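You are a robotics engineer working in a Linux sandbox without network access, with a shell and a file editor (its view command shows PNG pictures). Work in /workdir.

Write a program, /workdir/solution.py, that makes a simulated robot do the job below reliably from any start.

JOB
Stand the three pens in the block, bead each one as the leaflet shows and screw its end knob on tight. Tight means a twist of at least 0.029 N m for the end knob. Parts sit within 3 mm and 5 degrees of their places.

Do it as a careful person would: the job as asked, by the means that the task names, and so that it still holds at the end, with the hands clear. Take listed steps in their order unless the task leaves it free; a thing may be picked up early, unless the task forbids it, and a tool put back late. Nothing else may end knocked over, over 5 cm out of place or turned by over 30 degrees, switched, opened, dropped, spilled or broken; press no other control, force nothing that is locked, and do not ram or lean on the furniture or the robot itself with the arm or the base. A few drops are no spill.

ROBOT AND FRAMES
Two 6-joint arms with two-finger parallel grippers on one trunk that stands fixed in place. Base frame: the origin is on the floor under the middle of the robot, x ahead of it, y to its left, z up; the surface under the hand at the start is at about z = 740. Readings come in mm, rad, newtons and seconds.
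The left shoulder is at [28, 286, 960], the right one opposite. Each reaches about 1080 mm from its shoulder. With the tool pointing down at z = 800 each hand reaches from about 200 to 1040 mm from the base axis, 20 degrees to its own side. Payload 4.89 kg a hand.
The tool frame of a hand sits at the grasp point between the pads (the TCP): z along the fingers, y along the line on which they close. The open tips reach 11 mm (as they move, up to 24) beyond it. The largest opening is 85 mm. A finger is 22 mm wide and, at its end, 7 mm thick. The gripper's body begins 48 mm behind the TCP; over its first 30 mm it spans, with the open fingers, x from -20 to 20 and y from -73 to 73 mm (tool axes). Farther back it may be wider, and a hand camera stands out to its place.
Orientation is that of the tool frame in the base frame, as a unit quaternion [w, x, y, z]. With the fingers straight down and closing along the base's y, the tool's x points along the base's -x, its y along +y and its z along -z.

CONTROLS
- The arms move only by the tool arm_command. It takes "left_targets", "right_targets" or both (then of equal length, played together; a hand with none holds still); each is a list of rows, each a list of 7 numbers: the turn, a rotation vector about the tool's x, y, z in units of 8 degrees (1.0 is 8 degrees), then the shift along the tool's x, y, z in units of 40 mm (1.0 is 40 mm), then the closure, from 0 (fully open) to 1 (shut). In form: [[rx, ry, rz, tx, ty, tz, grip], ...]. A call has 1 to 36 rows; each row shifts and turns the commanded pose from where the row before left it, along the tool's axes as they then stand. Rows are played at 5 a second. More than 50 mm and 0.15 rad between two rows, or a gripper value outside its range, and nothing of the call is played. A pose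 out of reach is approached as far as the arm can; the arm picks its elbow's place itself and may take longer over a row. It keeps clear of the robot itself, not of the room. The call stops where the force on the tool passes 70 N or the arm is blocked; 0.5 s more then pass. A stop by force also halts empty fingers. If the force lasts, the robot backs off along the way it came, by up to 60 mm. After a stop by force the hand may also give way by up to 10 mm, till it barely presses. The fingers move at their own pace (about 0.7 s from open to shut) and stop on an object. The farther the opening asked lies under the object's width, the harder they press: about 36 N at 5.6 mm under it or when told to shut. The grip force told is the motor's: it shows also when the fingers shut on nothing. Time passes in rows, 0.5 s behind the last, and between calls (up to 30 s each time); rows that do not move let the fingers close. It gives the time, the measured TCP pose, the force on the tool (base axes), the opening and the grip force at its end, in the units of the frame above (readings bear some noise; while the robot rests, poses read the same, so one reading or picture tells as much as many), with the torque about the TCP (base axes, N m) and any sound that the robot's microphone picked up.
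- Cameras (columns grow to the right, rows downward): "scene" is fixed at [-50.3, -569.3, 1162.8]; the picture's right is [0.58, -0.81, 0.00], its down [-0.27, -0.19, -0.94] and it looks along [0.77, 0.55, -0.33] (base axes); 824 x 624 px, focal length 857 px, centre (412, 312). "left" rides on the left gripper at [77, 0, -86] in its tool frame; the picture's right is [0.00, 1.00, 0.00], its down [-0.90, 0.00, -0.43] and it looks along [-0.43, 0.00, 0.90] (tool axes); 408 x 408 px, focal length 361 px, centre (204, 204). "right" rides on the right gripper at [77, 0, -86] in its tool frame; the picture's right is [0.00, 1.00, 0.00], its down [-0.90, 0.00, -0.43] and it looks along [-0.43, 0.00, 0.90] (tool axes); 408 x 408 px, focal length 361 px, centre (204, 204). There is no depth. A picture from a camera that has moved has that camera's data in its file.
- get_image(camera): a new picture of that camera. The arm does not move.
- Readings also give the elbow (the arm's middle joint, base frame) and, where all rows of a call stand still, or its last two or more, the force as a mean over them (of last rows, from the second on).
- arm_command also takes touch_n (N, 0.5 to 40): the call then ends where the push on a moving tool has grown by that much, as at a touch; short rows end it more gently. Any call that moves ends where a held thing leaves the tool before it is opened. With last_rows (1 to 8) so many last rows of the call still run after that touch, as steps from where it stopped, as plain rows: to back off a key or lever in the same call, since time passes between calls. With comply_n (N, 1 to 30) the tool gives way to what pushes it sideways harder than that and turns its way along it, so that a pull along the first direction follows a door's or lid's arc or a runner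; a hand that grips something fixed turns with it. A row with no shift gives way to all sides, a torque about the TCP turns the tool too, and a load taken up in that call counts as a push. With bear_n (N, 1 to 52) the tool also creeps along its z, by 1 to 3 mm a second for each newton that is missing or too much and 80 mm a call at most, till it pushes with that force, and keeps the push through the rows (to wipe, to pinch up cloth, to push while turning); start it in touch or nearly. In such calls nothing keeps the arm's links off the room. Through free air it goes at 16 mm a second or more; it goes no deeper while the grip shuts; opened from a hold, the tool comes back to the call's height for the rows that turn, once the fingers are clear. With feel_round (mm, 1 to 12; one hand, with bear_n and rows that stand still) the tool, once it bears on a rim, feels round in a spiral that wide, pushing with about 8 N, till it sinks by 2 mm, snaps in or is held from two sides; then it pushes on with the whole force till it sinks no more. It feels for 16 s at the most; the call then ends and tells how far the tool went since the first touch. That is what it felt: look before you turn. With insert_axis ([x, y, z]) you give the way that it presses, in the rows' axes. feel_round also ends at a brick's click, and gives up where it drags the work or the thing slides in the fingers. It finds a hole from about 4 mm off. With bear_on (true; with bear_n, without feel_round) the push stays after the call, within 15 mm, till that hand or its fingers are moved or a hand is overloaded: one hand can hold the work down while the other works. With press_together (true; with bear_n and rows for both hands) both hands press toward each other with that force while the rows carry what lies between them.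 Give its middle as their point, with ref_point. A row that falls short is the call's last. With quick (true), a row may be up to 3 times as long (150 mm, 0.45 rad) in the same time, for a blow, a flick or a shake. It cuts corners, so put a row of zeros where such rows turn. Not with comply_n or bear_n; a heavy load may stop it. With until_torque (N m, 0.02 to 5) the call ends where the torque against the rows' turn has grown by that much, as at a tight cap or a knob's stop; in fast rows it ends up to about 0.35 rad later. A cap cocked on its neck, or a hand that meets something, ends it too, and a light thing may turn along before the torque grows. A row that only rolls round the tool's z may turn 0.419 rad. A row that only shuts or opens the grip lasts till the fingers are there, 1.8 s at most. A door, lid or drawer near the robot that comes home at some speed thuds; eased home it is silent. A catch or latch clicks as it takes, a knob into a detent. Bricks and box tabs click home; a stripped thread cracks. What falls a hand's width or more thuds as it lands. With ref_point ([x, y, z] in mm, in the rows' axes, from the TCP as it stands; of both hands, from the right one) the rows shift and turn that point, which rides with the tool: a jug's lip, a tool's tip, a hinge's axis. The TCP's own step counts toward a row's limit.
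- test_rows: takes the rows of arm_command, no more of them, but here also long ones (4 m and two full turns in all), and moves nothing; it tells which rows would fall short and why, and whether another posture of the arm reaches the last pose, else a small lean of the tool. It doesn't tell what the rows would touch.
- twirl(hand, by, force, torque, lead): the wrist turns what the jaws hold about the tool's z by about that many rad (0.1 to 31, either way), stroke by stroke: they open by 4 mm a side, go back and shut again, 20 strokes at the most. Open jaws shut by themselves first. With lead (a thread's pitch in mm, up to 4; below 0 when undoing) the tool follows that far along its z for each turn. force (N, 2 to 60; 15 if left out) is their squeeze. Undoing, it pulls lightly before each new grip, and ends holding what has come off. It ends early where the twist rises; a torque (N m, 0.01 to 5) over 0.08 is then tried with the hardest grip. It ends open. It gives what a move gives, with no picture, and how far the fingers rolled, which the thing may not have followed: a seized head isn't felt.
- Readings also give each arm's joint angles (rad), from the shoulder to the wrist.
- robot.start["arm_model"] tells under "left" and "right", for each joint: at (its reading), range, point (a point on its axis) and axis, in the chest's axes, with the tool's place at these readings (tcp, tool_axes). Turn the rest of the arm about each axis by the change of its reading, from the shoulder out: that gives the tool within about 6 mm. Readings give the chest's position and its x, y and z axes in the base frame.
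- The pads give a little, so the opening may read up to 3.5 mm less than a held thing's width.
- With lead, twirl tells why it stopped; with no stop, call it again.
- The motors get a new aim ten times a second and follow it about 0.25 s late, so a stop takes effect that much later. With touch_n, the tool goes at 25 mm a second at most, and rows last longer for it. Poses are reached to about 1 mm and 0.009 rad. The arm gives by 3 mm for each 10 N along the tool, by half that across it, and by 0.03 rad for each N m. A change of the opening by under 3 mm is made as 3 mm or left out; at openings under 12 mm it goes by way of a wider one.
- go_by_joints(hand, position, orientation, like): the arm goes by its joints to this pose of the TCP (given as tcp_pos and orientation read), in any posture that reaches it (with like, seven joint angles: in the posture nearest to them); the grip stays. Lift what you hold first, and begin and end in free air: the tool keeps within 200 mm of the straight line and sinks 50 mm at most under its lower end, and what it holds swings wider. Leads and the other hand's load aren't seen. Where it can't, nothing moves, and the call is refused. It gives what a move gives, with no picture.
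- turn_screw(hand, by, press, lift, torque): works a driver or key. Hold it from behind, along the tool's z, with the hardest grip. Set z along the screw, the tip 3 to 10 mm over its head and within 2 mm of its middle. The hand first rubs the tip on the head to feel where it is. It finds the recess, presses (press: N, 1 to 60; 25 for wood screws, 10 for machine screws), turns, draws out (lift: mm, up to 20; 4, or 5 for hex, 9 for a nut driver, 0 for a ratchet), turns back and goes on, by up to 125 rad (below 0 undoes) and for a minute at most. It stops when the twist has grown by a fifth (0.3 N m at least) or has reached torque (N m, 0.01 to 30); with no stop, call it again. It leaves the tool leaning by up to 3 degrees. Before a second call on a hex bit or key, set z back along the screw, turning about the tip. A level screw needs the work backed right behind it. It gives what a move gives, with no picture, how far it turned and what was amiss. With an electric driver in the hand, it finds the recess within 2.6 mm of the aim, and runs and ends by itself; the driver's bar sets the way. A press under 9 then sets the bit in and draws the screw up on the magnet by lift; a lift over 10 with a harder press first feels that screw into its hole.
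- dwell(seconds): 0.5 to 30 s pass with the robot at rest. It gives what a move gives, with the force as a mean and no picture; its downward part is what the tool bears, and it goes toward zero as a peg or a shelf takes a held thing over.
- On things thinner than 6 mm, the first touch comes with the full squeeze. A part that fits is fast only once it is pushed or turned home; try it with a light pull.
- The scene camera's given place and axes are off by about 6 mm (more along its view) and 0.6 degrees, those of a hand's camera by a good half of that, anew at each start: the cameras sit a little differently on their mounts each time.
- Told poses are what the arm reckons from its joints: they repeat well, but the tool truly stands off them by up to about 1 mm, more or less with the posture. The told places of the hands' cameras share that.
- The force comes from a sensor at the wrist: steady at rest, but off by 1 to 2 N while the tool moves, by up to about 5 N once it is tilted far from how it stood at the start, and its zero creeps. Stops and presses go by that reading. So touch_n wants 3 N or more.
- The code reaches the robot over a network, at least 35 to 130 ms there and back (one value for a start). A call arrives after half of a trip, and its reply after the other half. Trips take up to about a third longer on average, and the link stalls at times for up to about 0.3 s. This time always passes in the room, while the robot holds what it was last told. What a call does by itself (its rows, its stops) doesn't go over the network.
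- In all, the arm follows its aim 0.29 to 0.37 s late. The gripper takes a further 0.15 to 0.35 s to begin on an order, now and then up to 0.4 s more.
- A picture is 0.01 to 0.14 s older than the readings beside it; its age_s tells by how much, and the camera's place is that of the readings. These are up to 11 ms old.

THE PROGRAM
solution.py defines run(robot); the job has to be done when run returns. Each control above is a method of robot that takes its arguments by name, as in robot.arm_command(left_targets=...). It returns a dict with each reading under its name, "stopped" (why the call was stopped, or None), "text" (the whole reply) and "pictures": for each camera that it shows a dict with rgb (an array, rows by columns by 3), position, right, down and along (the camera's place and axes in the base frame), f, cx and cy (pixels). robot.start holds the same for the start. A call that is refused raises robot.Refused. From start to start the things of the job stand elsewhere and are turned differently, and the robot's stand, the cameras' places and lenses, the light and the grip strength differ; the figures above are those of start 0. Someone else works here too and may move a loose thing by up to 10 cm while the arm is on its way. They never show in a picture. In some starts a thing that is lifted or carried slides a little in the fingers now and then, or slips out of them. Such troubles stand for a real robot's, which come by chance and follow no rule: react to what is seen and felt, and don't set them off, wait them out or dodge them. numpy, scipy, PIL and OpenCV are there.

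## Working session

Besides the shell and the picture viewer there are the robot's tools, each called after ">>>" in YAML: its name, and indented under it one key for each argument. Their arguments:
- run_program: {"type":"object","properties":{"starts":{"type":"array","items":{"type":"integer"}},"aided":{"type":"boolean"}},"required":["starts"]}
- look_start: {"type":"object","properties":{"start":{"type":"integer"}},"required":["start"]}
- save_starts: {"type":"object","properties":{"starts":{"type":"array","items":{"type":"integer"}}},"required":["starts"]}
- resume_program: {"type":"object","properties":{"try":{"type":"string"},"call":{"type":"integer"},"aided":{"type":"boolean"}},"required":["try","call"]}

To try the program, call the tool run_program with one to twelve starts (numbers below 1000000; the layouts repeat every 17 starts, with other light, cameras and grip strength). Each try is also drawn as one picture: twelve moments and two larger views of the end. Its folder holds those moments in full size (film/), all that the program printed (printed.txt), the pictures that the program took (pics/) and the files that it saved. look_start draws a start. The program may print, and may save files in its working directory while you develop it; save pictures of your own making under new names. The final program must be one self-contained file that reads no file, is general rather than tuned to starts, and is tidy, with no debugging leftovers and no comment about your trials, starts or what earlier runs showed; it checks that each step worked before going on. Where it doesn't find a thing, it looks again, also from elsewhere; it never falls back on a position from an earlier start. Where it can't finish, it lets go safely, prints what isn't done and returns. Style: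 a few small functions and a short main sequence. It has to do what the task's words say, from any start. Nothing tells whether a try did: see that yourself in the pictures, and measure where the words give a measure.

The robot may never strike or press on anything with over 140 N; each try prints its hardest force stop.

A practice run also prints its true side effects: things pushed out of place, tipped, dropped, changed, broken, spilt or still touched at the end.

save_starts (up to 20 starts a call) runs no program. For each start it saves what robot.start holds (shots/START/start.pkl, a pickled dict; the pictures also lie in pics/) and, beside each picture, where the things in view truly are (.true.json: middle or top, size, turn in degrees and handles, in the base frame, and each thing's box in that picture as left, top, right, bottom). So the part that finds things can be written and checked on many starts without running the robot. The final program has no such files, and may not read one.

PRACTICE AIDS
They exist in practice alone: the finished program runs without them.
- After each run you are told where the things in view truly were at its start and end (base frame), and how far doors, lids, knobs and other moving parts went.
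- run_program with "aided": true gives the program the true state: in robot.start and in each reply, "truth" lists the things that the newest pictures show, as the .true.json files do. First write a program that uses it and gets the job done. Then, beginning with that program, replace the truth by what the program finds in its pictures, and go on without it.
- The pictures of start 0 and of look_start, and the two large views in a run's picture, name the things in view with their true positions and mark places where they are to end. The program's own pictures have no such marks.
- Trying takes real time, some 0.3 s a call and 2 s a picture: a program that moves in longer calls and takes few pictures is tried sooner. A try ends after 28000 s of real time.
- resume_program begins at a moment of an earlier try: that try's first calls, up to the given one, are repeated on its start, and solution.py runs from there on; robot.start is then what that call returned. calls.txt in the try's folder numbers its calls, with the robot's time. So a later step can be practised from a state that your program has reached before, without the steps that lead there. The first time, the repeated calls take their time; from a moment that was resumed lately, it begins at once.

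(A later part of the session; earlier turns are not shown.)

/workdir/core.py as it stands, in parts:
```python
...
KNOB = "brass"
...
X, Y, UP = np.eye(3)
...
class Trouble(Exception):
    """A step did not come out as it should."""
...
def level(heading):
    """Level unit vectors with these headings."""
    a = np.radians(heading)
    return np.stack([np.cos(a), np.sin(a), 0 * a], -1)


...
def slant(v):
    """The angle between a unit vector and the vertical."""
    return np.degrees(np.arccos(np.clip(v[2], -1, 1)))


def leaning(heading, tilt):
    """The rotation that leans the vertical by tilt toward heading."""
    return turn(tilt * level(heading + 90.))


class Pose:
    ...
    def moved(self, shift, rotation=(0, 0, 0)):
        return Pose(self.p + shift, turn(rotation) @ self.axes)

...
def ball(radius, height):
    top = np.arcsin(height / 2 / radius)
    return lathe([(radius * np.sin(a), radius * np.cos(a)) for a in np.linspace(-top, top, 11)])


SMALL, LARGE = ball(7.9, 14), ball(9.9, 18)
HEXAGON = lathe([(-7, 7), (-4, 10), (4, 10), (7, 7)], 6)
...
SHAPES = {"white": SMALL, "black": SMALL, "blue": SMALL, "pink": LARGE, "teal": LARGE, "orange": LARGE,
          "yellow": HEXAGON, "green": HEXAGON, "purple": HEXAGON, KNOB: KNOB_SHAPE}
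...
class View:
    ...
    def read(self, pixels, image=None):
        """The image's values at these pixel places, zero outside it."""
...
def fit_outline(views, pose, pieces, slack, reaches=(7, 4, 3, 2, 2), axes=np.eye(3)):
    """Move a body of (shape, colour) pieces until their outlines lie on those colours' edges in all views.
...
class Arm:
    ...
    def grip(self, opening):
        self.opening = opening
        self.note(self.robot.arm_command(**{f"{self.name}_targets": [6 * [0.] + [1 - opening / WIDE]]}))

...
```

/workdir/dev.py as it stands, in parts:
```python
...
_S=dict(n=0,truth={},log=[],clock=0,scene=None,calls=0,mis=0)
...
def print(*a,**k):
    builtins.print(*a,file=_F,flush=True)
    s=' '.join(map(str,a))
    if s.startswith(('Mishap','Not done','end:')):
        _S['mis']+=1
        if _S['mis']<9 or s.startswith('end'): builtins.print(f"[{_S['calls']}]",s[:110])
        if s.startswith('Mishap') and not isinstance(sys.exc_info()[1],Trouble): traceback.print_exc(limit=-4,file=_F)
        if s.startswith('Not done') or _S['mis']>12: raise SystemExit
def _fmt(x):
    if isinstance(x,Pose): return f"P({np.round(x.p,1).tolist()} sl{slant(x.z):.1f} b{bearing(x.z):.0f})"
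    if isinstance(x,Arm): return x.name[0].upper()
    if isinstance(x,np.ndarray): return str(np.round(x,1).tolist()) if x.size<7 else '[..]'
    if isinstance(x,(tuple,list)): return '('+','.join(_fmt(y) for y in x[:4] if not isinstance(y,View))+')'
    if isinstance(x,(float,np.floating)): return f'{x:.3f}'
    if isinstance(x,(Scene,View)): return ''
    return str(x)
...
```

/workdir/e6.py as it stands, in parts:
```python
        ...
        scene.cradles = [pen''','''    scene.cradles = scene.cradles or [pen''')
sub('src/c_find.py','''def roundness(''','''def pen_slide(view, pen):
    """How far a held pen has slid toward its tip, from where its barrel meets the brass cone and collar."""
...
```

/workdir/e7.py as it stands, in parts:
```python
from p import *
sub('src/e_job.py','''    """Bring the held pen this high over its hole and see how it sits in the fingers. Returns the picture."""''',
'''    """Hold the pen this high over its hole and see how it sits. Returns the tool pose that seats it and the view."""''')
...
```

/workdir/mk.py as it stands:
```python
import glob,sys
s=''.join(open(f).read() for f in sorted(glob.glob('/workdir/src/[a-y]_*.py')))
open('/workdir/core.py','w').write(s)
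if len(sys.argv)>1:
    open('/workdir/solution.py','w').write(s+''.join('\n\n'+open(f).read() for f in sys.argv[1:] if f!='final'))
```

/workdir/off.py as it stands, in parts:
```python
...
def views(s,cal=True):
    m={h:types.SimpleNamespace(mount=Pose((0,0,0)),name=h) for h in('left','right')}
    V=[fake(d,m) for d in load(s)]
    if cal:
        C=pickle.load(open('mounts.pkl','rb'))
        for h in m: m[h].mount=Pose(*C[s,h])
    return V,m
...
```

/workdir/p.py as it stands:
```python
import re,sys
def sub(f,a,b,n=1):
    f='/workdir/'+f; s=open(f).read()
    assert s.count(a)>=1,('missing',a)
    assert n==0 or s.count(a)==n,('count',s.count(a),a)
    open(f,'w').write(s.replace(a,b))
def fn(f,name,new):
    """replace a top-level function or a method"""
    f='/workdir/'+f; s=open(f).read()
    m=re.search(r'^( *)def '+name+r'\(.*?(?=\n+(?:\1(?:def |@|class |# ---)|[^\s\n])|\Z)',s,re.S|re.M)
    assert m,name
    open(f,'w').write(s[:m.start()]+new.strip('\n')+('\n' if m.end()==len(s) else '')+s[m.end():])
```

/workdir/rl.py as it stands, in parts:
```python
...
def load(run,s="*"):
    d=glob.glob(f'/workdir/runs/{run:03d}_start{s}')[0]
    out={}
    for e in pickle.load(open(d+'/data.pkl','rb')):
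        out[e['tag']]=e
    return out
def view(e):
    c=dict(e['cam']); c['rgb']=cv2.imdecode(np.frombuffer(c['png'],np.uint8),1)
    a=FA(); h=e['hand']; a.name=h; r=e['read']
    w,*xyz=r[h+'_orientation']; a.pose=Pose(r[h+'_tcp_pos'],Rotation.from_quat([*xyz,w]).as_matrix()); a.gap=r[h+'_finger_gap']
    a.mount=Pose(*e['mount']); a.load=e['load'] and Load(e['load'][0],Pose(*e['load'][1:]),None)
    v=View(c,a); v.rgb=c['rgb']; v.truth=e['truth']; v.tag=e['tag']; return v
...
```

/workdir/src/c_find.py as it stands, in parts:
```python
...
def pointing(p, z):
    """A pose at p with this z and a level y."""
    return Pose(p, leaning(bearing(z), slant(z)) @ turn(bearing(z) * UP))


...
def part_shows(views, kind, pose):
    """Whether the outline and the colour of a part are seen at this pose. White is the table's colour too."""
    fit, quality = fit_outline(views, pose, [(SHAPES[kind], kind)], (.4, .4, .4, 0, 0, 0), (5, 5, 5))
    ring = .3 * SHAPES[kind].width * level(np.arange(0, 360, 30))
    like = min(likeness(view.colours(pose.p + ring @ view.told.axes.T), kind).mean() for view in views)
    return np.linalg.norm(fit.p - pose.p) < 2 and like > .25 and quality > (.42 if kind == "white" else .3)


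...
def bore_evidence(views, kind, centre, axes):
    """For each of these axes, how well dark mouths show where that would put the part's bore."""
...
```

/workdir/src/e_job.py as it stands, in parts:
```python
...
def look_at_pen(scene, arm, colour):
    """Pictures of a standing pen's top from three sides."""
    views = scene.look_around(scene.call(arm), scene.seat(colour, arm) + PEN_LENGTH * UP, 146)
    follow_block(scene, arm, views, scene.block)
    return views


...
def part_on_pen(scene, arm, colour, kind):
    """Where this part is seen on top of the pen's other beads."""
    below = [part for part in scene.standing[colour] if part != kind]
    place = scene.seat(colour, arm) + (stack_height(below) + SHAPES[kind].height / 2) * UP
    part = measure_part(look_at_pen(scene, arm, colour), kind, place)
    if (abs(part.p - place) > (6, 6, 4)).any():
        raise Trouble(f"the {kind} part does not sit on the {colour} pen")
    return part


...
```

```bash
cd /workdir && sed -n 337,412p runs/024_start30/log.txt | cut -c1-200; cat rl.py t7.py; grep -n -B12 -A8 "Mishap" runs/024_start41/log.txt | cut -c1-170 | head -90
```

```text
[767 t1787 pic215] thread_part  black brass
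  [pic218] shows brass 3 True q0.83
  [pic218] measure_part P([418.3, -144.7, 755.1] sl0.4 b179) q0.86 true end knob d[-0.7, -0.7, 0.1] T0
[774 t1807 pic218] take  R brass P([418.3, -144.7, 755.1] sl0.4 b179) P([418.3, -144.7, 773.6] sl180.0 b0)
  [pic219] shows brass 1 True q0.89
  [pic220] HELD end knob off[0.2, 0.5, -41.9] T1 exp0 gap9.2
  [pic221] HELD end knob off[0.4, -0.5, -42.0] T1 exp0 gap9.2
  [pic222] HELD end knob off[0.1, 0.4, -42.2] T1 exp0 gap9.2
  [pic222] measure_block P([588.2, 69.4, 787.8] sl0.0 b0) q0.27
  [pic222] slippage 3.000
  [786 pic222] !check_grip: the brass part has slid in the fingers q0.00
Mishap: the brass part has slid in the fingers
[786 t1834 pic222] withdraw 
[787 t1836 pic222] set_down  R R
    <790> r [416.9, -303.2, 771.5] F[0.6, 0.1, 0.4] Tz0.01 g9.2 j-0.007 13 (right force on the tool changed by as much as was asked;
  [pic225] measure_block P([588.2, 69.4, 787.8] sl0.0 b0) q0.31
  [pic225] shows brass 3 False q0.15
  [804 pic225] !measure_part: the brass part is not where it seemed to be q0.21
[804 t1873 pic225] survey 
  [pic233] find_mat P([524.0, -216.0, 748.0] sl0.0 b0)
  [pic233] trace_block P([588.2, 69.4, 787.8] sl0.0 b0)
  [pic236] measure_block P([588.2, 69.4, 787.8] sl0.0 b0) q0.41
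[834 t1929 pic236] thread_part  black brass
  [pic239] shows brass 3 True q0.50
  [pic239] measure_part P([402.8, -297.3, 754.7] sl90.3 b152) q0.62 true end knob d[-0.2, -1.3, 0.7] T90
[842 t1951 pic239] take  R brass P([402.8, -297.3, 754.7] sl90.3 b152) P([408.6, -298.7, 774.3] sl180.0 b0)
  [pic240] shows brass 1 True q0.55
[848 t1964 pic240] set_down  R R
    <851> r [423.3, -303.4, 774.5] F[-0.1, -0.2, -0.3] Tz0.01 g12.0 j-0.002 12 (right force on the tool changed by as much as was asked;
  [pic243] shows brass 3 True q0.56
  [pic243] measure_part P([417.5, -303.0, 755.0] sl90.4 b-1) q0.64 true end knob d[0.5, -1.0, 1.0] T90
[861 t1993 pic243] take  R brass P([417.5, -303.0, 755.0] sl90.4 b-1) P([422.6, -306.1, 774.6] sl180.0 b0)
  [pic244] shows brass 1 True q0.62
[867 t2004 pic244] set_down  R R
    <870> r [430.7, -303.7, 772.7] F[0.2, 1.1, -1.3] Tz0.17 g12.4 j0.002 9 (right force on the tool changed by as much as was asked; 
  [pic247] shows brass 3 True q0.44
  [pic247] measure_part P([406.8, -301.7, 755.0] sl89.6 b178) q0.55 true end knob d[-2.2, -0.7, 1.0] T90
[880 t2037 pic247] take  R brass P([406.8, -301.7, 755.0] sl89.6 b178) P([409.8, -301.8, 774.7] sl180.0 b0)
  [pic248] shows brass 1 True q0.58
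[886 t2050 pic248] set_down  R R
    <889> r [420.6, -302.8, 774.3] F[-0.1, 0.0, -0.7] Tz0.02 g12.0 j0.0 12 (right force on the tool changed by as much as was asked;
  [pic251] shows brass 3 True q0.53
  [pic251] measure_part P([417.7, -304.1, 755.0] sl75.7 b-4) q0.61 true end knob d[-1.3, -1.1, 1.0] T90
[899 t2078 pic251] take  R brass P([417.7, -304.1, 755.0] sl75.7 b-4) P([422.7, -307.4, 774.3] sl180.0 b0)
  [pic252] shows brass 1 True q0.66
[905 t2089 pic252] set_down  R R
    <908> r [430.4, -303.5, 772.0] F[0.1, 0.8, -1.9] Tz0.11 g15.2 j0.002 9 (right force on the tool changed by as much as was asked; 
  [pic255] shows brass 3 True q0.82
  [pic255] measure_part P([419.8, -300.7, 755.3] sl0.2 b-20) q0.86 true end knob d[-1.2, -0.7, 0.3] T0
[918 t2122 pic255] take  R brass P([419.8, -300.7, 755.3] sl0.2 b-20) P([419.8, -300.7, 773.7] sl180.0 b0)
  [pic256] shows brass 1 True q0.80
  [pic259] measure_block P([588.2, 69.4, 787.8] sl0.0 b0) q0.29
  [pic259] slippage -1.000
  [pic259] check_grip None P([0.1, -0.0, 18.1] sl179.9 b-80)
  [pic259] measure_rod P([529.0, 50.6, 746.3] sl1.0 b-59) q0.58 top [530.3, 48.6, 881.2] true beadable pen d[-0.3, -1.4, -0.3] T1
    <933> r [531.0, 51.3, 907.0] F[0.4, -1.0, 0.1] Tz0.03 g12.4 j-2.44 7 (right force on the tool changed by as much as was asked; 
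  [pic259] peck -0.628
    <935> r [530.1, 48.4, 907.1] F[0.7, -0.3, 0.0] Tz0.02 g12.4 j-2.45 6 (right force on the tool changed by as much as was asked; 
  [pic259] peck -0.728
    <937> r [529.5, 49.2, 906.8] F[0.2, -0.6, 0.4] Tz0.03 g12.4 j-2.443 6 (right force on the tool changed by as much as was asked; 
  [pic259] peck -0.428
    <939> r [531.1, 48.6, 906.9] F[0.5, -0.8, 0.1] Tz0.02 g12.4 j-2.454 6 (right force on the tool changed by as much as was asked; 
  [pic259] peck -0.528
    <941> r [530.4, 48.9, 906.9] F[0.1, -0.2, 0.1] Tz0.02 g12.4 j-2.443 6 (right force on the tool changed by as much as was asked; 
  [pic259] peck -0.528
    <943> r [529.8, 48.4, 907.0] F[0.1, -0.6, -0.1] Tz0.0 g12.4 j-2.445 6 (right force on the tool changed by as much as was asked; 
  [pic259] peck -0.628
    <945> r [530.1, 48.3, 906.7] F[0.0, -0.8, -0.3] Tz0.0 g12.4 j-2.445 6 (right force on the tool changed by as much as was asked; 
  [pic259] peck -0.328
    <947> r [528.9, 48.9, 906.6] F[-0.2, -0.5, 0.4] Tz0.01 g12.4 j-2.443 6 (right force on the tool changed by as much as was asked; 
  [pic259] peck -0.228
    <949> r [531.5, 48.8, 902.8] F[-0.2, -0.1, 0.2] Tz0.01 g12.4 j-2.456 9 (right force on the tool changed by as much as was asked; 
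  [pic259] peck 3.572
  [pic262] measure_block P([588.2, 69.4, 787.8] sl0.0 b0) q0.31
  [pic262] shows brass 3 True q0.57
  [pic262] measure_part P([530.3, 48.5, 884.8] sl1.2 b-38) q0.64 true end knob d[-0.7, -0.5, 0.8] T2
import pickle,cv2,numpy as np,glob
from core import *
class FA: pass
def load(run,s="*"):
    d=glob.glob(f'/workdir/runs/{run:03d}_start{s}')[0]
    out={}
    for e in pickle.load(open(d+'/data.pkl','rb')):
        out[e['tag']]=e
    return out
def view(e):
    c=dict(e['cam']); c['rgb']=cv2.imdecode(np.frombuffer(c['png'],np.uint8),1)
    a=FA(); h=e['hand']; a.name=h; r=e['read']
    w,*xyz=r[h+'_orientation']; a.pose=Pose(r[h+'_tcp_pos'],Rotation.from_quat([*xyz,w]).as_matrix()); a.gap=r[h+'_finger_gap']
    a.mount=Pose(*e['mount']); a.load=e['load'] and Load(e['load'][0],Pose(*e['load'][1:]),None)
    v=View(c,a); v.rgb=c['rgb']; v.truth=e['truth']; v.tag=e['tag']; return v
def sheet(ims,cols,path):
    h,w=ims[0].shape[:2]; rows=(len(ims)+cols-1)//cols
    S=np.zeros((rows*h,cols*w,3),np.uint8)
    for k,im in enumerate(ims): S[k//cols*h:k//cols*h+h,k%cols*w:k%cols*w+w]=im
    cv2.imwrite(path,S[...,::-1])
def crop(v,c,r,z,pts=()):
    c=np.array(c,float); M=np.array([[z,0,z*(r-c[0])],[0,z,z*(r-c[1])]])
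    im=cv2.warpAffine(v.rgb,M,(int(2*r*z),)*2,flags=cv2.INTER_CUBIC)
    for p in pts: cv2.circle(im,tuple(np.round(z*(p-c+r)).astype(int)),1,(255,0,0),-1)
    cv2.putText(im,str(v.tag),(3,14),0,.5,(255,255,0),1)
    return im
from core import *
import pickle,re,glob,time,sys
class R: start={f'{h}_{k}':v for h in('left','right') for k,v in dict(orientation=[0,0,1,0],tcp_pos=[500,0,1000],finger_gap=85,ft_torque=[0,0,0]).items()}
B=pickle.load(open('layouts.pkl','rb'))
def mk(s):
    sc=Scene(R); b=B[s]; sc.block=Pose(*b[:2]); sc.mat=Pose(*b[2:4]); sc.back=b[4]; sc.cradles=[Pose(*q) for q in b[5]]; sc.filled=set(LEAFLET); return sc
if __name__=='__main__':
  for s in range(17):
    sc=mk(s)
    for colour in LEAFLET:
        out=[]
        for worker in sc.arms:
            helper, top = sc.other(worker), sc.seat(colour) + (PEN_LENGTH + 20) * UP
            poses = [Pose(top, attitude(worker.outward(top) + spin)) for spin in range(-140, 141, 40)]
            if not all(sc.can_visit(worker, pose) for pose in poses): continue
            for side in (90,-90):
                axes = attitude(bearing(sc.block.x) + side, 56)
                tool = Pose(sc.seat(colour, helper) + 59 * UP - 17 * axes[:, 2], axes)
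                if sc.can_visit(helper, tool) and sc.can_visit(helper, tool.moved(-70 * tool.z)):
                    hp=helper.posture(tool)
                    apart = min(arms_apart(hp, worker.posture(q)) for q in poses)
                    st,g=sc.passage(worker,poses[-1],hp)
                    out.append(f"{worker.name[0]}{bearing(tool.z):.0f}: {apart:.0f} {g:.0f} {np.round(st[1].p-st[3].p)[1:]}")
        print(s,colour,*out,sep=' | ')
114-  [pic92] check_grip None P([-0.2, 0.0, 15.9] sl177.9 b63)
115-  [pic92] measure_rod P([810.7, 32.9, 744.0] sl0.7 b-69) q0.84 top [811.3, 31.3, 879.0] true beadable pen d[0.0, 0.1, -2.5] T1
116-    <286> l [811.5, 31.3, 904.3] F[1.6, 0.5, 1.1] Tz0.01 g18.7 j2.449 5 (left force on the tool changed by as much as was asked; t
117-  [pic92] peck -0.478
118-    <288> l [811.3, 32.1, 904.4] F[0.6, 0.8, 1.5] Tz0.0 g18.7 j2.445 7 (left force on the tool changed by as much as was asked; t
119-  [pic92] peck -0.578
120-    <290> l [811.5, 29.8, 904.3] F[0.7, 0.7, 1.0] Tz0.01 g18.7 j2.442 6 (left force on the tool changed by as much as was asked; t
121-  [pic92] peck -0.478
122-    <292> l [812.6, 31.7, 904.8] F[0.4, -0.5, 1.2] Tz0.0 g18.7 j2.45 6 (left force on the tool changed by as much as was asked; t
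123-  [pic92] peck -0.978
124-    <294> l [809.8, 30.9, 897.0] F[0.7, 0.5, 1.3] Tz0.01 g18.7 j2.442 12 (left force on the tool changed by as much as was asked; 
125-  [pic92] peck 6.822
126:Mishap: the pink part does not go onto the pink pen
127-[295 t650 pic92] withdraw 
128-[297 t653 pic92] set_down  L L
129-    <300> l [726.6, -123.7, 771.4] F[1.5, 0.5, 1.3] Tz0.0 g18.7 j0.0 12 (left force on the tool changed by as much as was asked; 
130-  [pic95] measure_block P([757.8, 64.8, 785.5] sl0.0 b0) q0.41
131-  [pic95] shows pink 3 False q0.14
132-  [313 pic95] !measure_part: the pink part is not where it seemed to be q0.21
133-[313 t691 pic95] survey 
134-  [pic103] find_mat P([670.0, -214.0, 748.0] sl0.0 b0)
--
162-  [pic116] check_grip None P([0.6, 0.0, 16.4] sl177.6 b57)
163-  [pic116] measure_rod P([810.7, 32.9, 743.5] sl0.1 b-86) q0.85 top [810.7, 32.6, 878.5] true beadable pen d[-0.3, 0.8, -3.0] T0
164-    <378> l [809.7, 32.7, 904.9] F[0.6, 0.8, 1.4] Tz0.02 g19.6 j2.44 6 (left force on the tool changed by as much as was asked; t
165-  [pic116] peck -0.974
166-    <380> l [810.0, 34.7, 905.0] F[1.2, 0.9, 1.6] Tz0.01 g19.6 j2.445 5 (left force on the tool changed by as much as was asked; t
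167-  [pic116] peck -1.074
168-    <382> l [811.6, 31.6, 905.1] F[1.2, 0.7, 1.3] Tz0.01 g19.6 j2.445 5 (left force on the tool changed by as much as was asked; t
169-  [pic116] peck -1.174
170-    <384> l [811.1, 34.1, 905.4] F[1.1, 0.5, 1.3] Tz0.02 g19.6 j2.445 5 (left force on the tool changed by as much as was asked; t
171-  [pic116] peck -1.474
172-    <386> l [809.4, 32.4, 904.8] F[1.0, 0.4, 0.7] Tz0.03 g19.6 j2.44 6 (left force on the tool changed by as much as was asked; t
173-  [pic116] peck -0.874
174:Mishap: the pink part does not go onto the pink pen
175-[387 t842 pic116] withdraw 
176-[389 t844 pic116] set_down  L L
177-    <392> l [728.7, -123.5, 771.7] F[0.5, 0.0, 0.7] Tz0.01 g19.6 j0.002 13 (left force on the tool changed by as much as was asked; 
178-  [pic119] measure_block P([757.8, 64.8, 785.5] sl0.0 b0) q0.34
179-  [pic119] shows pink 3 False q0.13
180-  [405 pic119] !measure_part: the pink part is not where it seemed to be q0.19
181-[405 t883 pic119] survey 
182-  [pic127] find_mat P([668.0, -214.0, 748.0] sl0.0 b0)
--
240-  [pic163] check_grip None P([0.5, 0.0, 17.8] sl176.9 b105)
241-  [pic163] measure_rod P([704.0, 97.9, 746.3] sl0.5 b-113) q0.63 top [703.5, 96.8, 881.3] true beadable pen d[-0.3, 1.3, -0.2] T0
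242-    <545> r [703.0, 96.9, 907.1] F[0.0, 0.7, 0.4] Tz-0.01 g15.6 j-2.449 6 (right force on the tool changed by as much as was asked; 
243-  [pic163] peck -0.970
244-    <547> r [702.1, 97.1, 907.1] F[0.3, 0.3, 0.1] Tz-0.02 g15.6 j-2.438 5 (right force on the tool changed by as much as was asked; 
245-  [pic163] peck -0.970
246-    <549> r [703.5, 96.2, 907.0] F[-0.2, 0.9, 0.3] Tz-0.03 g15.6 j-2.449 6 (right force on the tool changed by as much as was asked; 
247-  [pic163] peck -0.870
248-    <551> r [704.0, 98.3, 907.0] F[-0.1, 0.9, 0.6] Tz-0.02 g15.6 j-2.445 6 (right force on the tool changed by as much as was asked; 
249-  [pic163] peck -0.870
250-    <553> r [702.4, 95.9, 906.9] F[0.0, 0.4, 0.4] Tz-0.02 g15.6 j-2.44 6 (right force on the tool changed by as much as was asked; 
251-  [pic163] peck -0.770
252:Mishap: the blue part does not go onto the black pen
253-[554 t1207 pic163] withdraw 
254-[556 t1210 pic163] set_down  R R
255-    <559> r [767.9, -119.0, 773.4] F[-0.2, 0.4, 0.1] Tz-0.02 g15.6 j-0.002 11 (right force on the tool changed by as much as was asked;
256-  [pic166] measure_block P([757.1, 65.8, 787.9] sl0.0 b0) q0.31
257-  [pic166] shows blue 3 False q0.13
258-  [572 pic166] !measure_part: the blue part is not where it seemed to be q0.14
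259-[572 t1247 pic166] survey 
260-  [pic174] find_mat P([670.0, -214.0, 748.0] sl0.0 b0)
```

```bash
cd /workdir && sed -n '102,116p;150,163p;228,241p' runs/024_start41/log.txt | cut -c1-170; for s in 16 33 40; do echo == $s; grep -B22 "does not go" runs/024_start$s/log.txt | grep -v "^    <" | cut -c1-170; done
```

```text
  [pic89] peck -1.296
    <272> l [811.4, 30.1, 904.5] F[0.7, -0.4, 0.7] Tz0.02 g18.7 j2.443 6 (left force on the tool changed by as much as was asked; t
  [pic89] peck -1.096
    <274> l [811.8, 33.6, 905.0] F[0.0, 0.2, 1.4] Tz0.0 g18.7 j2.445 5 (left force on the tool changed by as much as was asked; t
  [pic89] peck -1.596
    <276> l [809.7, 30.7, 897.2] F[1.1, -0.5, 1.1] Tz0.0 g18.7 j2.442 10 (left force on the tool changed by as much as was asked; 
  [pic89] peck 6.204
  [pic90] HELD large bead off[1.2, -0.8, -1.9] T168 exp2 gap18.7
  [pic91] HELD large bead off[0.7, 0.4, -2.1] T168 exp2 gap18.7
  [pic92] HELD large bead off[0.3, -0.2, -2.0] T168 exp2 gap18.7
  [pic92] measure_block P([757.8, 64.8, 785.5] sl0.0 b0) q0.28
  [pic92] slippage -0.200
  [pic92] check_grip None P([-0.2, 0.0, 15.9] sl177.9 b63)
  [pic92] measure_rod P([810.7, 32.9, 744.0] sl0.7 b-69) q0.84 top [811.3, 31.3, 879.0] true beadable pen d[0.0, 0.1, -2.5] T1
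    <286> l [811.5, 31.3, 904.3] F[1.6, 0.5, 1.1] Tz0.01 g18.7 j2.449 5 (left force on the tool changed by as much as was asked; t
  [pic113] peck -0.933
    <365> l [811.4, 31.5, 905.1] F[0.5, 1.0, 1.2] Tz0.02 g19.6 j2.438 5 (left force on the tool changed by as much as was asked; t
  [pic113] peck -0.733
    <367> l [810.9, 33.9, 905.2] F[1.1, 0.5, 1.8] Tz0.01 g19.6 j2.443 6 (left force on the tool changed by as much as was asked; t
  [pic113] peck -0.833
    <369> l [810.0, 32.1, 904.9] F[0.7, 0.6, 1.2] Tz0.01 g19.6 j2.445 6 (left force on the tool changed by as much as was asked; t
  [pic113] peck -0.533
  [pic114] HELD large bead off[1.5, 0.1, -3.0] T163 exp2 gap19.6
  [pic115] HELD large bead off[0.9, 0.4, -2.4] T163 exp2 gap19.6
  [pic116] HELD large bead off[0.3, -0.2, -2.5] T162 exp3 gap19.6
  [pic116] measure_block P([757.8, 64.8, 785.5] sl0.0 b0) q0.41
  [pic116] slippage -0.600
  [pic116] check_grip None P([0.6, 0.0, 16.4] sl177.6 b57)
  [pic116] measure_rod P([810.7, 32.9, 743.5] sl0.1 b-86) q0.85 top [810.7, 32.6, 878.5] true beadable pen d[-0.3, 0.8, -3.0] T0
  [pic160] peck -0.989
    <531> r [703.5, 97.2, 907.3] F[0.0, 1.0, 0.5] Tz-0.02 g15.6 j-2.449 6 (right force on the tool changed by as much as was asked; 
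  [pic160] peck -1.189
    <533> r [703.7, 97.3, 907.2] F[0.1, 0.4, 0.4] Tz-0.03 g15.6 j-2.442 5 (right force on the tool changed by as much as was asked; 
  [pic160] peck -1.089
    <535> r [702.7, 95.8, 906.9] F[0.1, 0.6, 0.2] Tz-0.03 g15.6 j-2.443 6 (right force on the tool changed by as much as was asked; 
  [pic160] peck -0.789
  [pic161] HELD small bead off[0.8, 0.4, -0.1] T16 exp3 gap15.6
  [pic162] HELD small bead off[0.7, -0.0, -0.2] T16 exp3 gap15.6
  [pic163] HELD small bead off[1.4, -0.1, 0.4] T16 exp3 gap15.6
  [pic163] measure_block P([757.1, 65.8, 787.9] sl0.0 b0) q0.26
  [pic163] slippage -1.000
  [pic163] check_grip None P([0.5, 0.0, 17.8] sl176.9 b105)
  [pic163] measure_rod P([704.0, 97.9, 746.3] sl0.5 b-113) q0.63 top [703.5, 96.8, 881.3] true beadable pen d[-0.3, 1.3, -0.2] T0
== 16
  [pic80] peck 5.683
  [pic80] peck 5.883
  [pic80] peck -0.917
  [pic81] HELD large bead off[-0.3, 0.1, -0.4] T14 exp0 gap19.2
  [pic82] HELD large bead off[-0.2, -0.6, -0.6] T14 exp0 gap19.2
  [pic83] HELD large bead off[-0.2, 0.1, -0.6] T14 exp0 gap19.2
  [pic83] measure_block P([753.9, -56.8, 787.5] sl0.0 b0) q0.35
  [pic83] slippage -1.000
  [pic83] check_grip None P([0.1, 0.0, 16.6] sl179.9 b-105)
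  [pic83] measure_rod P([697.6, -83.8, 746.4] sl0.4 b53) q0.78 top [698.2, -83.1, 881.4] true beadable pen d[0.9, 0.5, -0.1] T1
  [pic83] peck 0.136
  [pic83] peck 6.636
  [pic83] peck 6.336
  [pic83] peck 6.736
  [pic83] peck 6.536
Mishap: the orange part does not go onto the black pen
== 33
  [pic104] peck -1.017
  [pic104] peck 5.583
  [pic104] peck -1.417
  [pic105] HELD large bead off[0.9, 0.1, 0.2] T13 exp3 gap18.7
  [pic106] HELD large bead off[0.6, -0.0, -0.0] T13 exp3 gap18.7
  [pic107] HELD large bead off[0.4, -0.1, -0.4] T13 exp3 gap18.7
  [pic107] measure_block P([752.9, -56.1, 787.9] sl0.0 b0) q0.33
  [pic107] slippage -0.800
  [pic107] check_grip None P([-0.1, 0.0, 16.5] sl177.1 b93)
  [pic107] measure_rod P([752.6, -56.2, 745.6] sl0.3 b6) q0.64 top [753.3, -56.1, 880.6] true beadable pen d[-0.0, 0.9, -0.9] T0
  [pic107] peck 5.722
  [pic107] peck 5.422
  [pic107] peck -1.178
  [pic107] peck 6.022
  [pic107] peck -1.578
Mishap: the teal part does not go onto the teal pen
== 40
  [pic55] peck 5.064
  [pic55] peck 5.164
  [pic55] peck -1.336
  [pic56] HELD small bead off[-0.9, 1.1, 0.5] T20 exp4 gap15.2
  [pic57] HELD small bead off[-0.3, -1.3, -0.1] T20 exp4 gap15.2
  [pic58] HELD small bead off[1.0, 0.3, -0.4] T23 exp4 gap15.2
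  [pic58] measure_block P([622.0, 9.9, 787.8] sl0.0 b0) q0.38
  [pic58] slippage -0.200
  [pic58] check_grip None P([-0.5, 0.0, 17.9] sl176.0 b32)
  [pic58] measure_rod P([588.6, 62.0, 746.6] sl0.4 b-58) q0.78 top [589.1, 61.2, 881.6] true beadable pen d[-0.1, 0.6, 0.1] T0
  [pic58] peck 5.107
  [pic58] peck -0.793
  [pic58] peck 5.307
  [pic58] peck -0.393
  [pic58] peck 0.007
Mishap: the white part does not go onto the pink pen
```

```bash
cd /workdir && cat runs/01[5-9]_start*/printed.txt runs/02*_start*/printed.txt | grep Mishap | sed 's/^\[[0-9]*\] //' | cut -c1-100 | sort | uniq -c | sort -rn; ls runs | cut -c1-3 | uniq -c | tr '\n' ' '; ls runs/024_start38
```

```text
     29 Mishap: the pink pen does not go into its hole
     13 Mishap: the left arm falls short
     10 Mishap: no loose white part is found
      7 Mishap: the teal pen does not go into its hole
      3 Mishap: the pink part does not go onto the pink pen
      2 Mishap: the yellow part has slid in the fingers
      2 Mishap: the yellow has moved
      2 Mishap: the white has moved
      2 Mishap: the teal part has slid in the fingers
      2 Mishap: the orange part does not go onto the black pen
      2 Mishap: the green part has slid in the fingers
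      2 Mishap: the black pen is not seen clearly
      1 Mishap: the white part does not go onto the pink pen
      1 Mishap: the teal part does not go onto the teal pen
      1 Mishap: the right arm stopped in row 7 (right hand): the held thing left the tool; the commanded pos
      1 Mishap: the right arm stopped in row 5 (right hand): the held thing left the tool; the commanded pos
      1 Mishap: the right arm stopped in row 3 (right hand): the held thing left the tool; the commanded pos
      1 Mishap: the right arm stopped in row 15 (right hand): the held thing left the tool; the commanded po
      1 Mishap: the right arm stopped in row 14 (right hand): the held thing left the tool; the commanded po
      1 Mishap: the right arm stopped in row 13 (right hand): the held thing left the tool; the commanded po
      1 Mishap: the right arm stopped in row 11 (right hand): the held thing left the tool; the commanded po
      1 Mishap: the purple part has slid in the fingers
      1 Mishap: the green has moved
      1 Mishap: the brass part has slid in the fingers
      1 Mishap: the brass part does not sit on the black pen
      1 Mishap: the brass part does not go onto the black pen
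      1 Mishap: the brass has moved
      1 Mishap: the blue part has slid in the fingers
      1 Mishap: the blue part does not go onto the black pen
      1 Mishap: the block's heart is not in sight
      1 Mishap: the black pen is not in sight
      1 Mishap: the black part does not go onto the teal pen
      1 Mishap: the black has moved
      1 Mishap: row 1 steps farther than a row can; nothing moved
      1 Mishap: no loose black part is found
      1 Mishap: neither hand can take the pink pen
      1 002       1 003       1 004       1 005       1 006       1 007       1 008       1 009       1 010       1 011       9 012       8 013       1 014       1 015       1 016       6 017       6 018       4 019       1 020       8 021      10 022       1 023      12 024 calls.txt
data.pkl
film
film.png
log.txt
pics
printed.txt
solution.py
```

```bash
cd /workdir && cat > /tmp/e.py <<'EOF'
from p import *
fn('src/c_find.py','measure_part','''
def likely_bores(views, kind, centre):
    """The ways a loose part's bore may point: the one that looks best, and those in which the part can rest."""
    spiral = np.arange(6000)
    height = 1 - spiral / 3000
    axes = level(spiral * 137.508) * np.sqrt(1 - height ** 2)[:, None] + np.outer(height, UP)
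    bores = [axes[bore_evidence(views, kind, centre, axes).argmax()]]
    if SHAPES[kind] not in (SMALL, LARGE):
        lying = product((90, 129) if kind == KNOB else (90,), range(0, 360 if kind == KNOB else 180, 30))
        bores += [leaning(heading, tilt) @ UP for tilt, heading in [(0, 0), *lying]]
    return bores


def measure_part(views, kind, place, upright=False):
    """The pose of a bead or knob near this place, its z along the bore, from close views."""
    shape = SHAPES[kind]
    blob = shape if shape in (SMALL, LARGE) else ball(shape.width / 2 + 1, 13)
    centre = fit_outline(views, Pose(place), [(blob, kind)], (3, 3, 3, 0, 0, 0), (10, 7, 4, 3))[0].p
    slack = (1, 1, 1) + 3 * (0 if blob is shape else 4 if shape is HEXAGON else .7,)
    bores, fits = [UP] if upright else likely_bores(views, kind, centre), []
    for bore, roll in product(bores, (0, 15, 30, 45) if shape is HEXAGON else (0,)):
        start = pointing(centre, bore).moved(0, roll * bore)
        pose, quality = fit_outline(views, start, [(shape, kind)], slack, (3, 3, 2, 2))
        fits.append((quality + .4 * bore_evidence(views, kind, pose.p, pose.z[None])[0], pose))
    pose = max(fits, key=lambda fit: fit[0])[1]
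    if not part_shows(views, kind, pose):
        raise Trouble(f"the {kind} part is not where it seemed to be")
    if kind != KNOB and pose.z[2] < 0:
        pose = pose.moved(0, 180 * pose.x)
    return pose
''')
sub('src/e_job.py','part = measure_part(look_at_pen(scene, arm, colour), kind, place)','part = measure_part(look_at_pen(scene, arm, colour), kind, place, upright=True)')
EOF
PYTHONPATH=. python /tmp/e.py && python mk.py && sed -n '/^\[7[0-9][0-9] .*thread_part  black brass/,$p' runs/024_start38/log.txt | grep -v "^    <" | cut -c1-170 | head -50
```

```text
[797 t1806 pic219] thread_part  black brass
  [pic222] shows brass 3 True q0.62
  [pic222] measure_part P([560.3, -109.2, 755.8] sl0.3 b140) q0.70 true end knob d[0.3, -1.2, 0.8] T0
[804 t1825 pic222] take  R brass P([560.3, -109.2, 755.8] sl0.3 b140) P([560.3, -109.2, 774.3] sl180.0 b0)
  [pic223] shows brass 1 True q0.92
  [pic226] measure_block P([670.0, 77.3, 788.5] sl0.0 b0) q0.27
  [pic226] slippage -0.400
  [pic226] check_grip None P([-0.1, 0.0, 18.3] sl179.7 b141)
  [pic226] measure_rod P([678.9, 15.9, 747.3] sl0.4 b-126) q0.34 top [678.3, 15.1, 882.3] true beadable pen d[1.6, -0.5, 0.8] T0
  [pic226] peck -0.307
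  [pic226] peck 3.493
  [pic229] measure_block P([670.0, 77.3, 788.5] sl0.0 b0) q0.28
  [pic229] shows brass 3 True q0.34
  [pic229] measure_part P([680.6, 13.3, 887.6] sl153.1 b153) q0.50 true end knob d[1.6, -1.7, 3.6] T1
Mishap: the brass part does not sit on the black pen
[829 t1882 pic229] withdraw 
  [pic232] measure_block P([670.0, 77.3, 788.5] sl0.0 b0) q0.26
  [pic232] shows brass 3 True q0.33
  [pic232] measure_part P([680.0, 14.1, 887.1] sl159.8 b-57) q0.43 true end knob d[1.0, -0.9, 3.1] T1
[838 t1904 pic232] screw_knob  black
  [pic232] barrel_hold (R,P([663.7, 14.0, 815.0] sl124.0 b8))
  [pic235] measure_block P([670.0, 77.3, 788.5] sl0.0 b0) q0.28
  [pic235] shows brass 3 True q0.47
  [pic235] measure_part P([680.0, 13.8, 885.5] sl0.6 b-45) q0.52 true end knob d[1.0, -1.2, 1.5] T1
[852 t1947 pic235] take  R brass P([680.0, 13.8, 885.5] sl0.6 b-45) P([680.0, 13.8, 905.0] sl180.0 b0)
  [pic236] shows brass 1 True q0.71
[859 t1957 pic236] turn_tight R
[898 t2045 pic236] withdraw 
  [pic239] measure_block P([670.0, 77.3, 788.5] sl0.0 b0) q0.27
  [pic239] shows brass 3 True q0.42
  [pic239] measure_part P([678.5, 13.9, 882.9] sl0.4 b-65) q0.47 true end knob d[0.5, -1.1, 0.9] T1
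[909 t2072 pic239] withdraw 
end: clock 2086.0 calls 914 pics 239 cpu 72 tight 3
```

```bash
cd /workdir && cat > t12.py <<'EOF'
from rl import *
import re,sys,core
from multiprocessing import Pool
def job(d):
    run,s=int(d.split('/')[-1][:3]),d.split('start')[1]
    E=load(run,s); L=open(d+'/log.txt').read().split('\n'); out=[]
    for a,b in zip(L,L[1:]):
        m=re.search(r'\[pic(\d+)\] measure_part P\(\[(.*?)\]',b); k=re.search(r'shows (\w+) 3',a)
        if not(m and k): continue
        p=np.array(eval(m[2])); n=int(m[1]); kind=k[1]
        if p[2]<820: continue
        V=[view(E[i]) for i in range(n-2,n+1)]
        T=V[-1].truth; t=min(T,key=lambda t:np.linalg.norm(np.array(t['centre'])-p)); c=np.array(t['centre'])
        place=np.r_[p[:2]+np.random.randn(2)*.7,round(c[2]/2)*2 if kind!=KNOB else 882]
        try:
            r=measure_part(V,kind,place,True)
            q=fit_outline(V, r, [(SHAPES[kind], kind)], (.4, .4, .4, 0, 0, 0), (5, 5, 5))[1]
            out.append((s,n,kind,r.p-c,p-c,q,slant(r.z)))
        except Trouble as e: out.append((s,n,kind,None,p-c,0,0))
    return out
R=sum(Pool(6).map(job,glob.glob('/workdir/runs/024_start*')),[])
print(len(R),'fail',[(r[:3]) for r in R if r[3] is None])
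for kind in SHAPES:
    A=[r for r in R if r[2]==kind and r[3] is not None]
    d=np.array([r[3] for r in A]); o=np.array([r[4] for r in A])
    print(kind,len(A),'new max',abs(d).max(0).round(1),'old max',abs(o).max(0).round(1),'qmin %.2f'%min(r[5] for r in A),'sl %.1f'%max(r[6] for r in A))
EOF
nproc; time python t12.py
```

```text
2
217 fail []
white 12 new max [1.5 1.6 2.4] old max [1.5 1.6 2.4] qmin 0.66 sl 0.0
black 12 new max [1.1 1.2 1.9] old max [1.1 1.2 1.8] qmin 0.67 sl 0.0
blue 12 new max [0.9 1.6 2. ] old max [0.9 1.5 2.1] qmin 0.77 sl 0.0
pink 12 new max [1.6 1.6 2.5] old max [1.5 1.5 2.5] qmin 0.70 sl 0.0
teal 12 new max [1.4 1.4 2.3] old max [1.4 1.4 2.3] qmin 0.68 sl 0.0
orange 12 new max [1.6 1.7 2.1] old max [1.6 1.7 2.1] qmin 0.79 sl 0.0
yellow 12 new max [1.2 1.8 2.1] old max [1.2 1.8 2.1] qmin 0.69 sl 2.2
green 12 new max [0.9 1.4 2.2] old max [0.9 1.4 2.2] qmin 0.70 sl 2.5
purple 12 new max [1.5 1.5 1.9] old max [1.5 1.5 1.9] qmin 0.64 sl 2.3
brass 109 new max [1.8 1.8 2. ] old max [1.8 2.2 3.6] qmin 0.37 sl 1.5
real	0m12.089s
user	0m18.253s
sys	0m1.120s
```

```bash
cd /workdir && cat > inj.py <<'EOF'
# ---- injected pen drops
_I=dict(done=set(),rng=None)
_play=Arm.play
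def _p(s,path,**o):
    if _I['rng'] is None: _I['rng']=np.random.default_rng(int(s.start.p.sum()*10))
    rng=_I['rng']
    if s.load and s.load.kind.endswith(' pen') and s.load.kind not in _I['done'] and len(path)>6 and not o:
        _I['done'].add(s.load.kind)
        if rng.random()<.67:
            k=rng.integers(2,len(path)-1)
            _play(s,path[:k]); s.grip(20); s.grip(0)
            print('Mishap INJECT drop',s.load.kind,_fmt(s.pose@s.load.pose)); _S['mis']-=1
            raise Trouble('left the tool')
    return _play(s,path,**o)
Arm.play=_p
_steps=steps
def steps(): return list(_steps())[:3]
EOF
python mk.py dev.py inj.py && python -c "import solution" && rm -f log.txt
```

```text
(no output)
```

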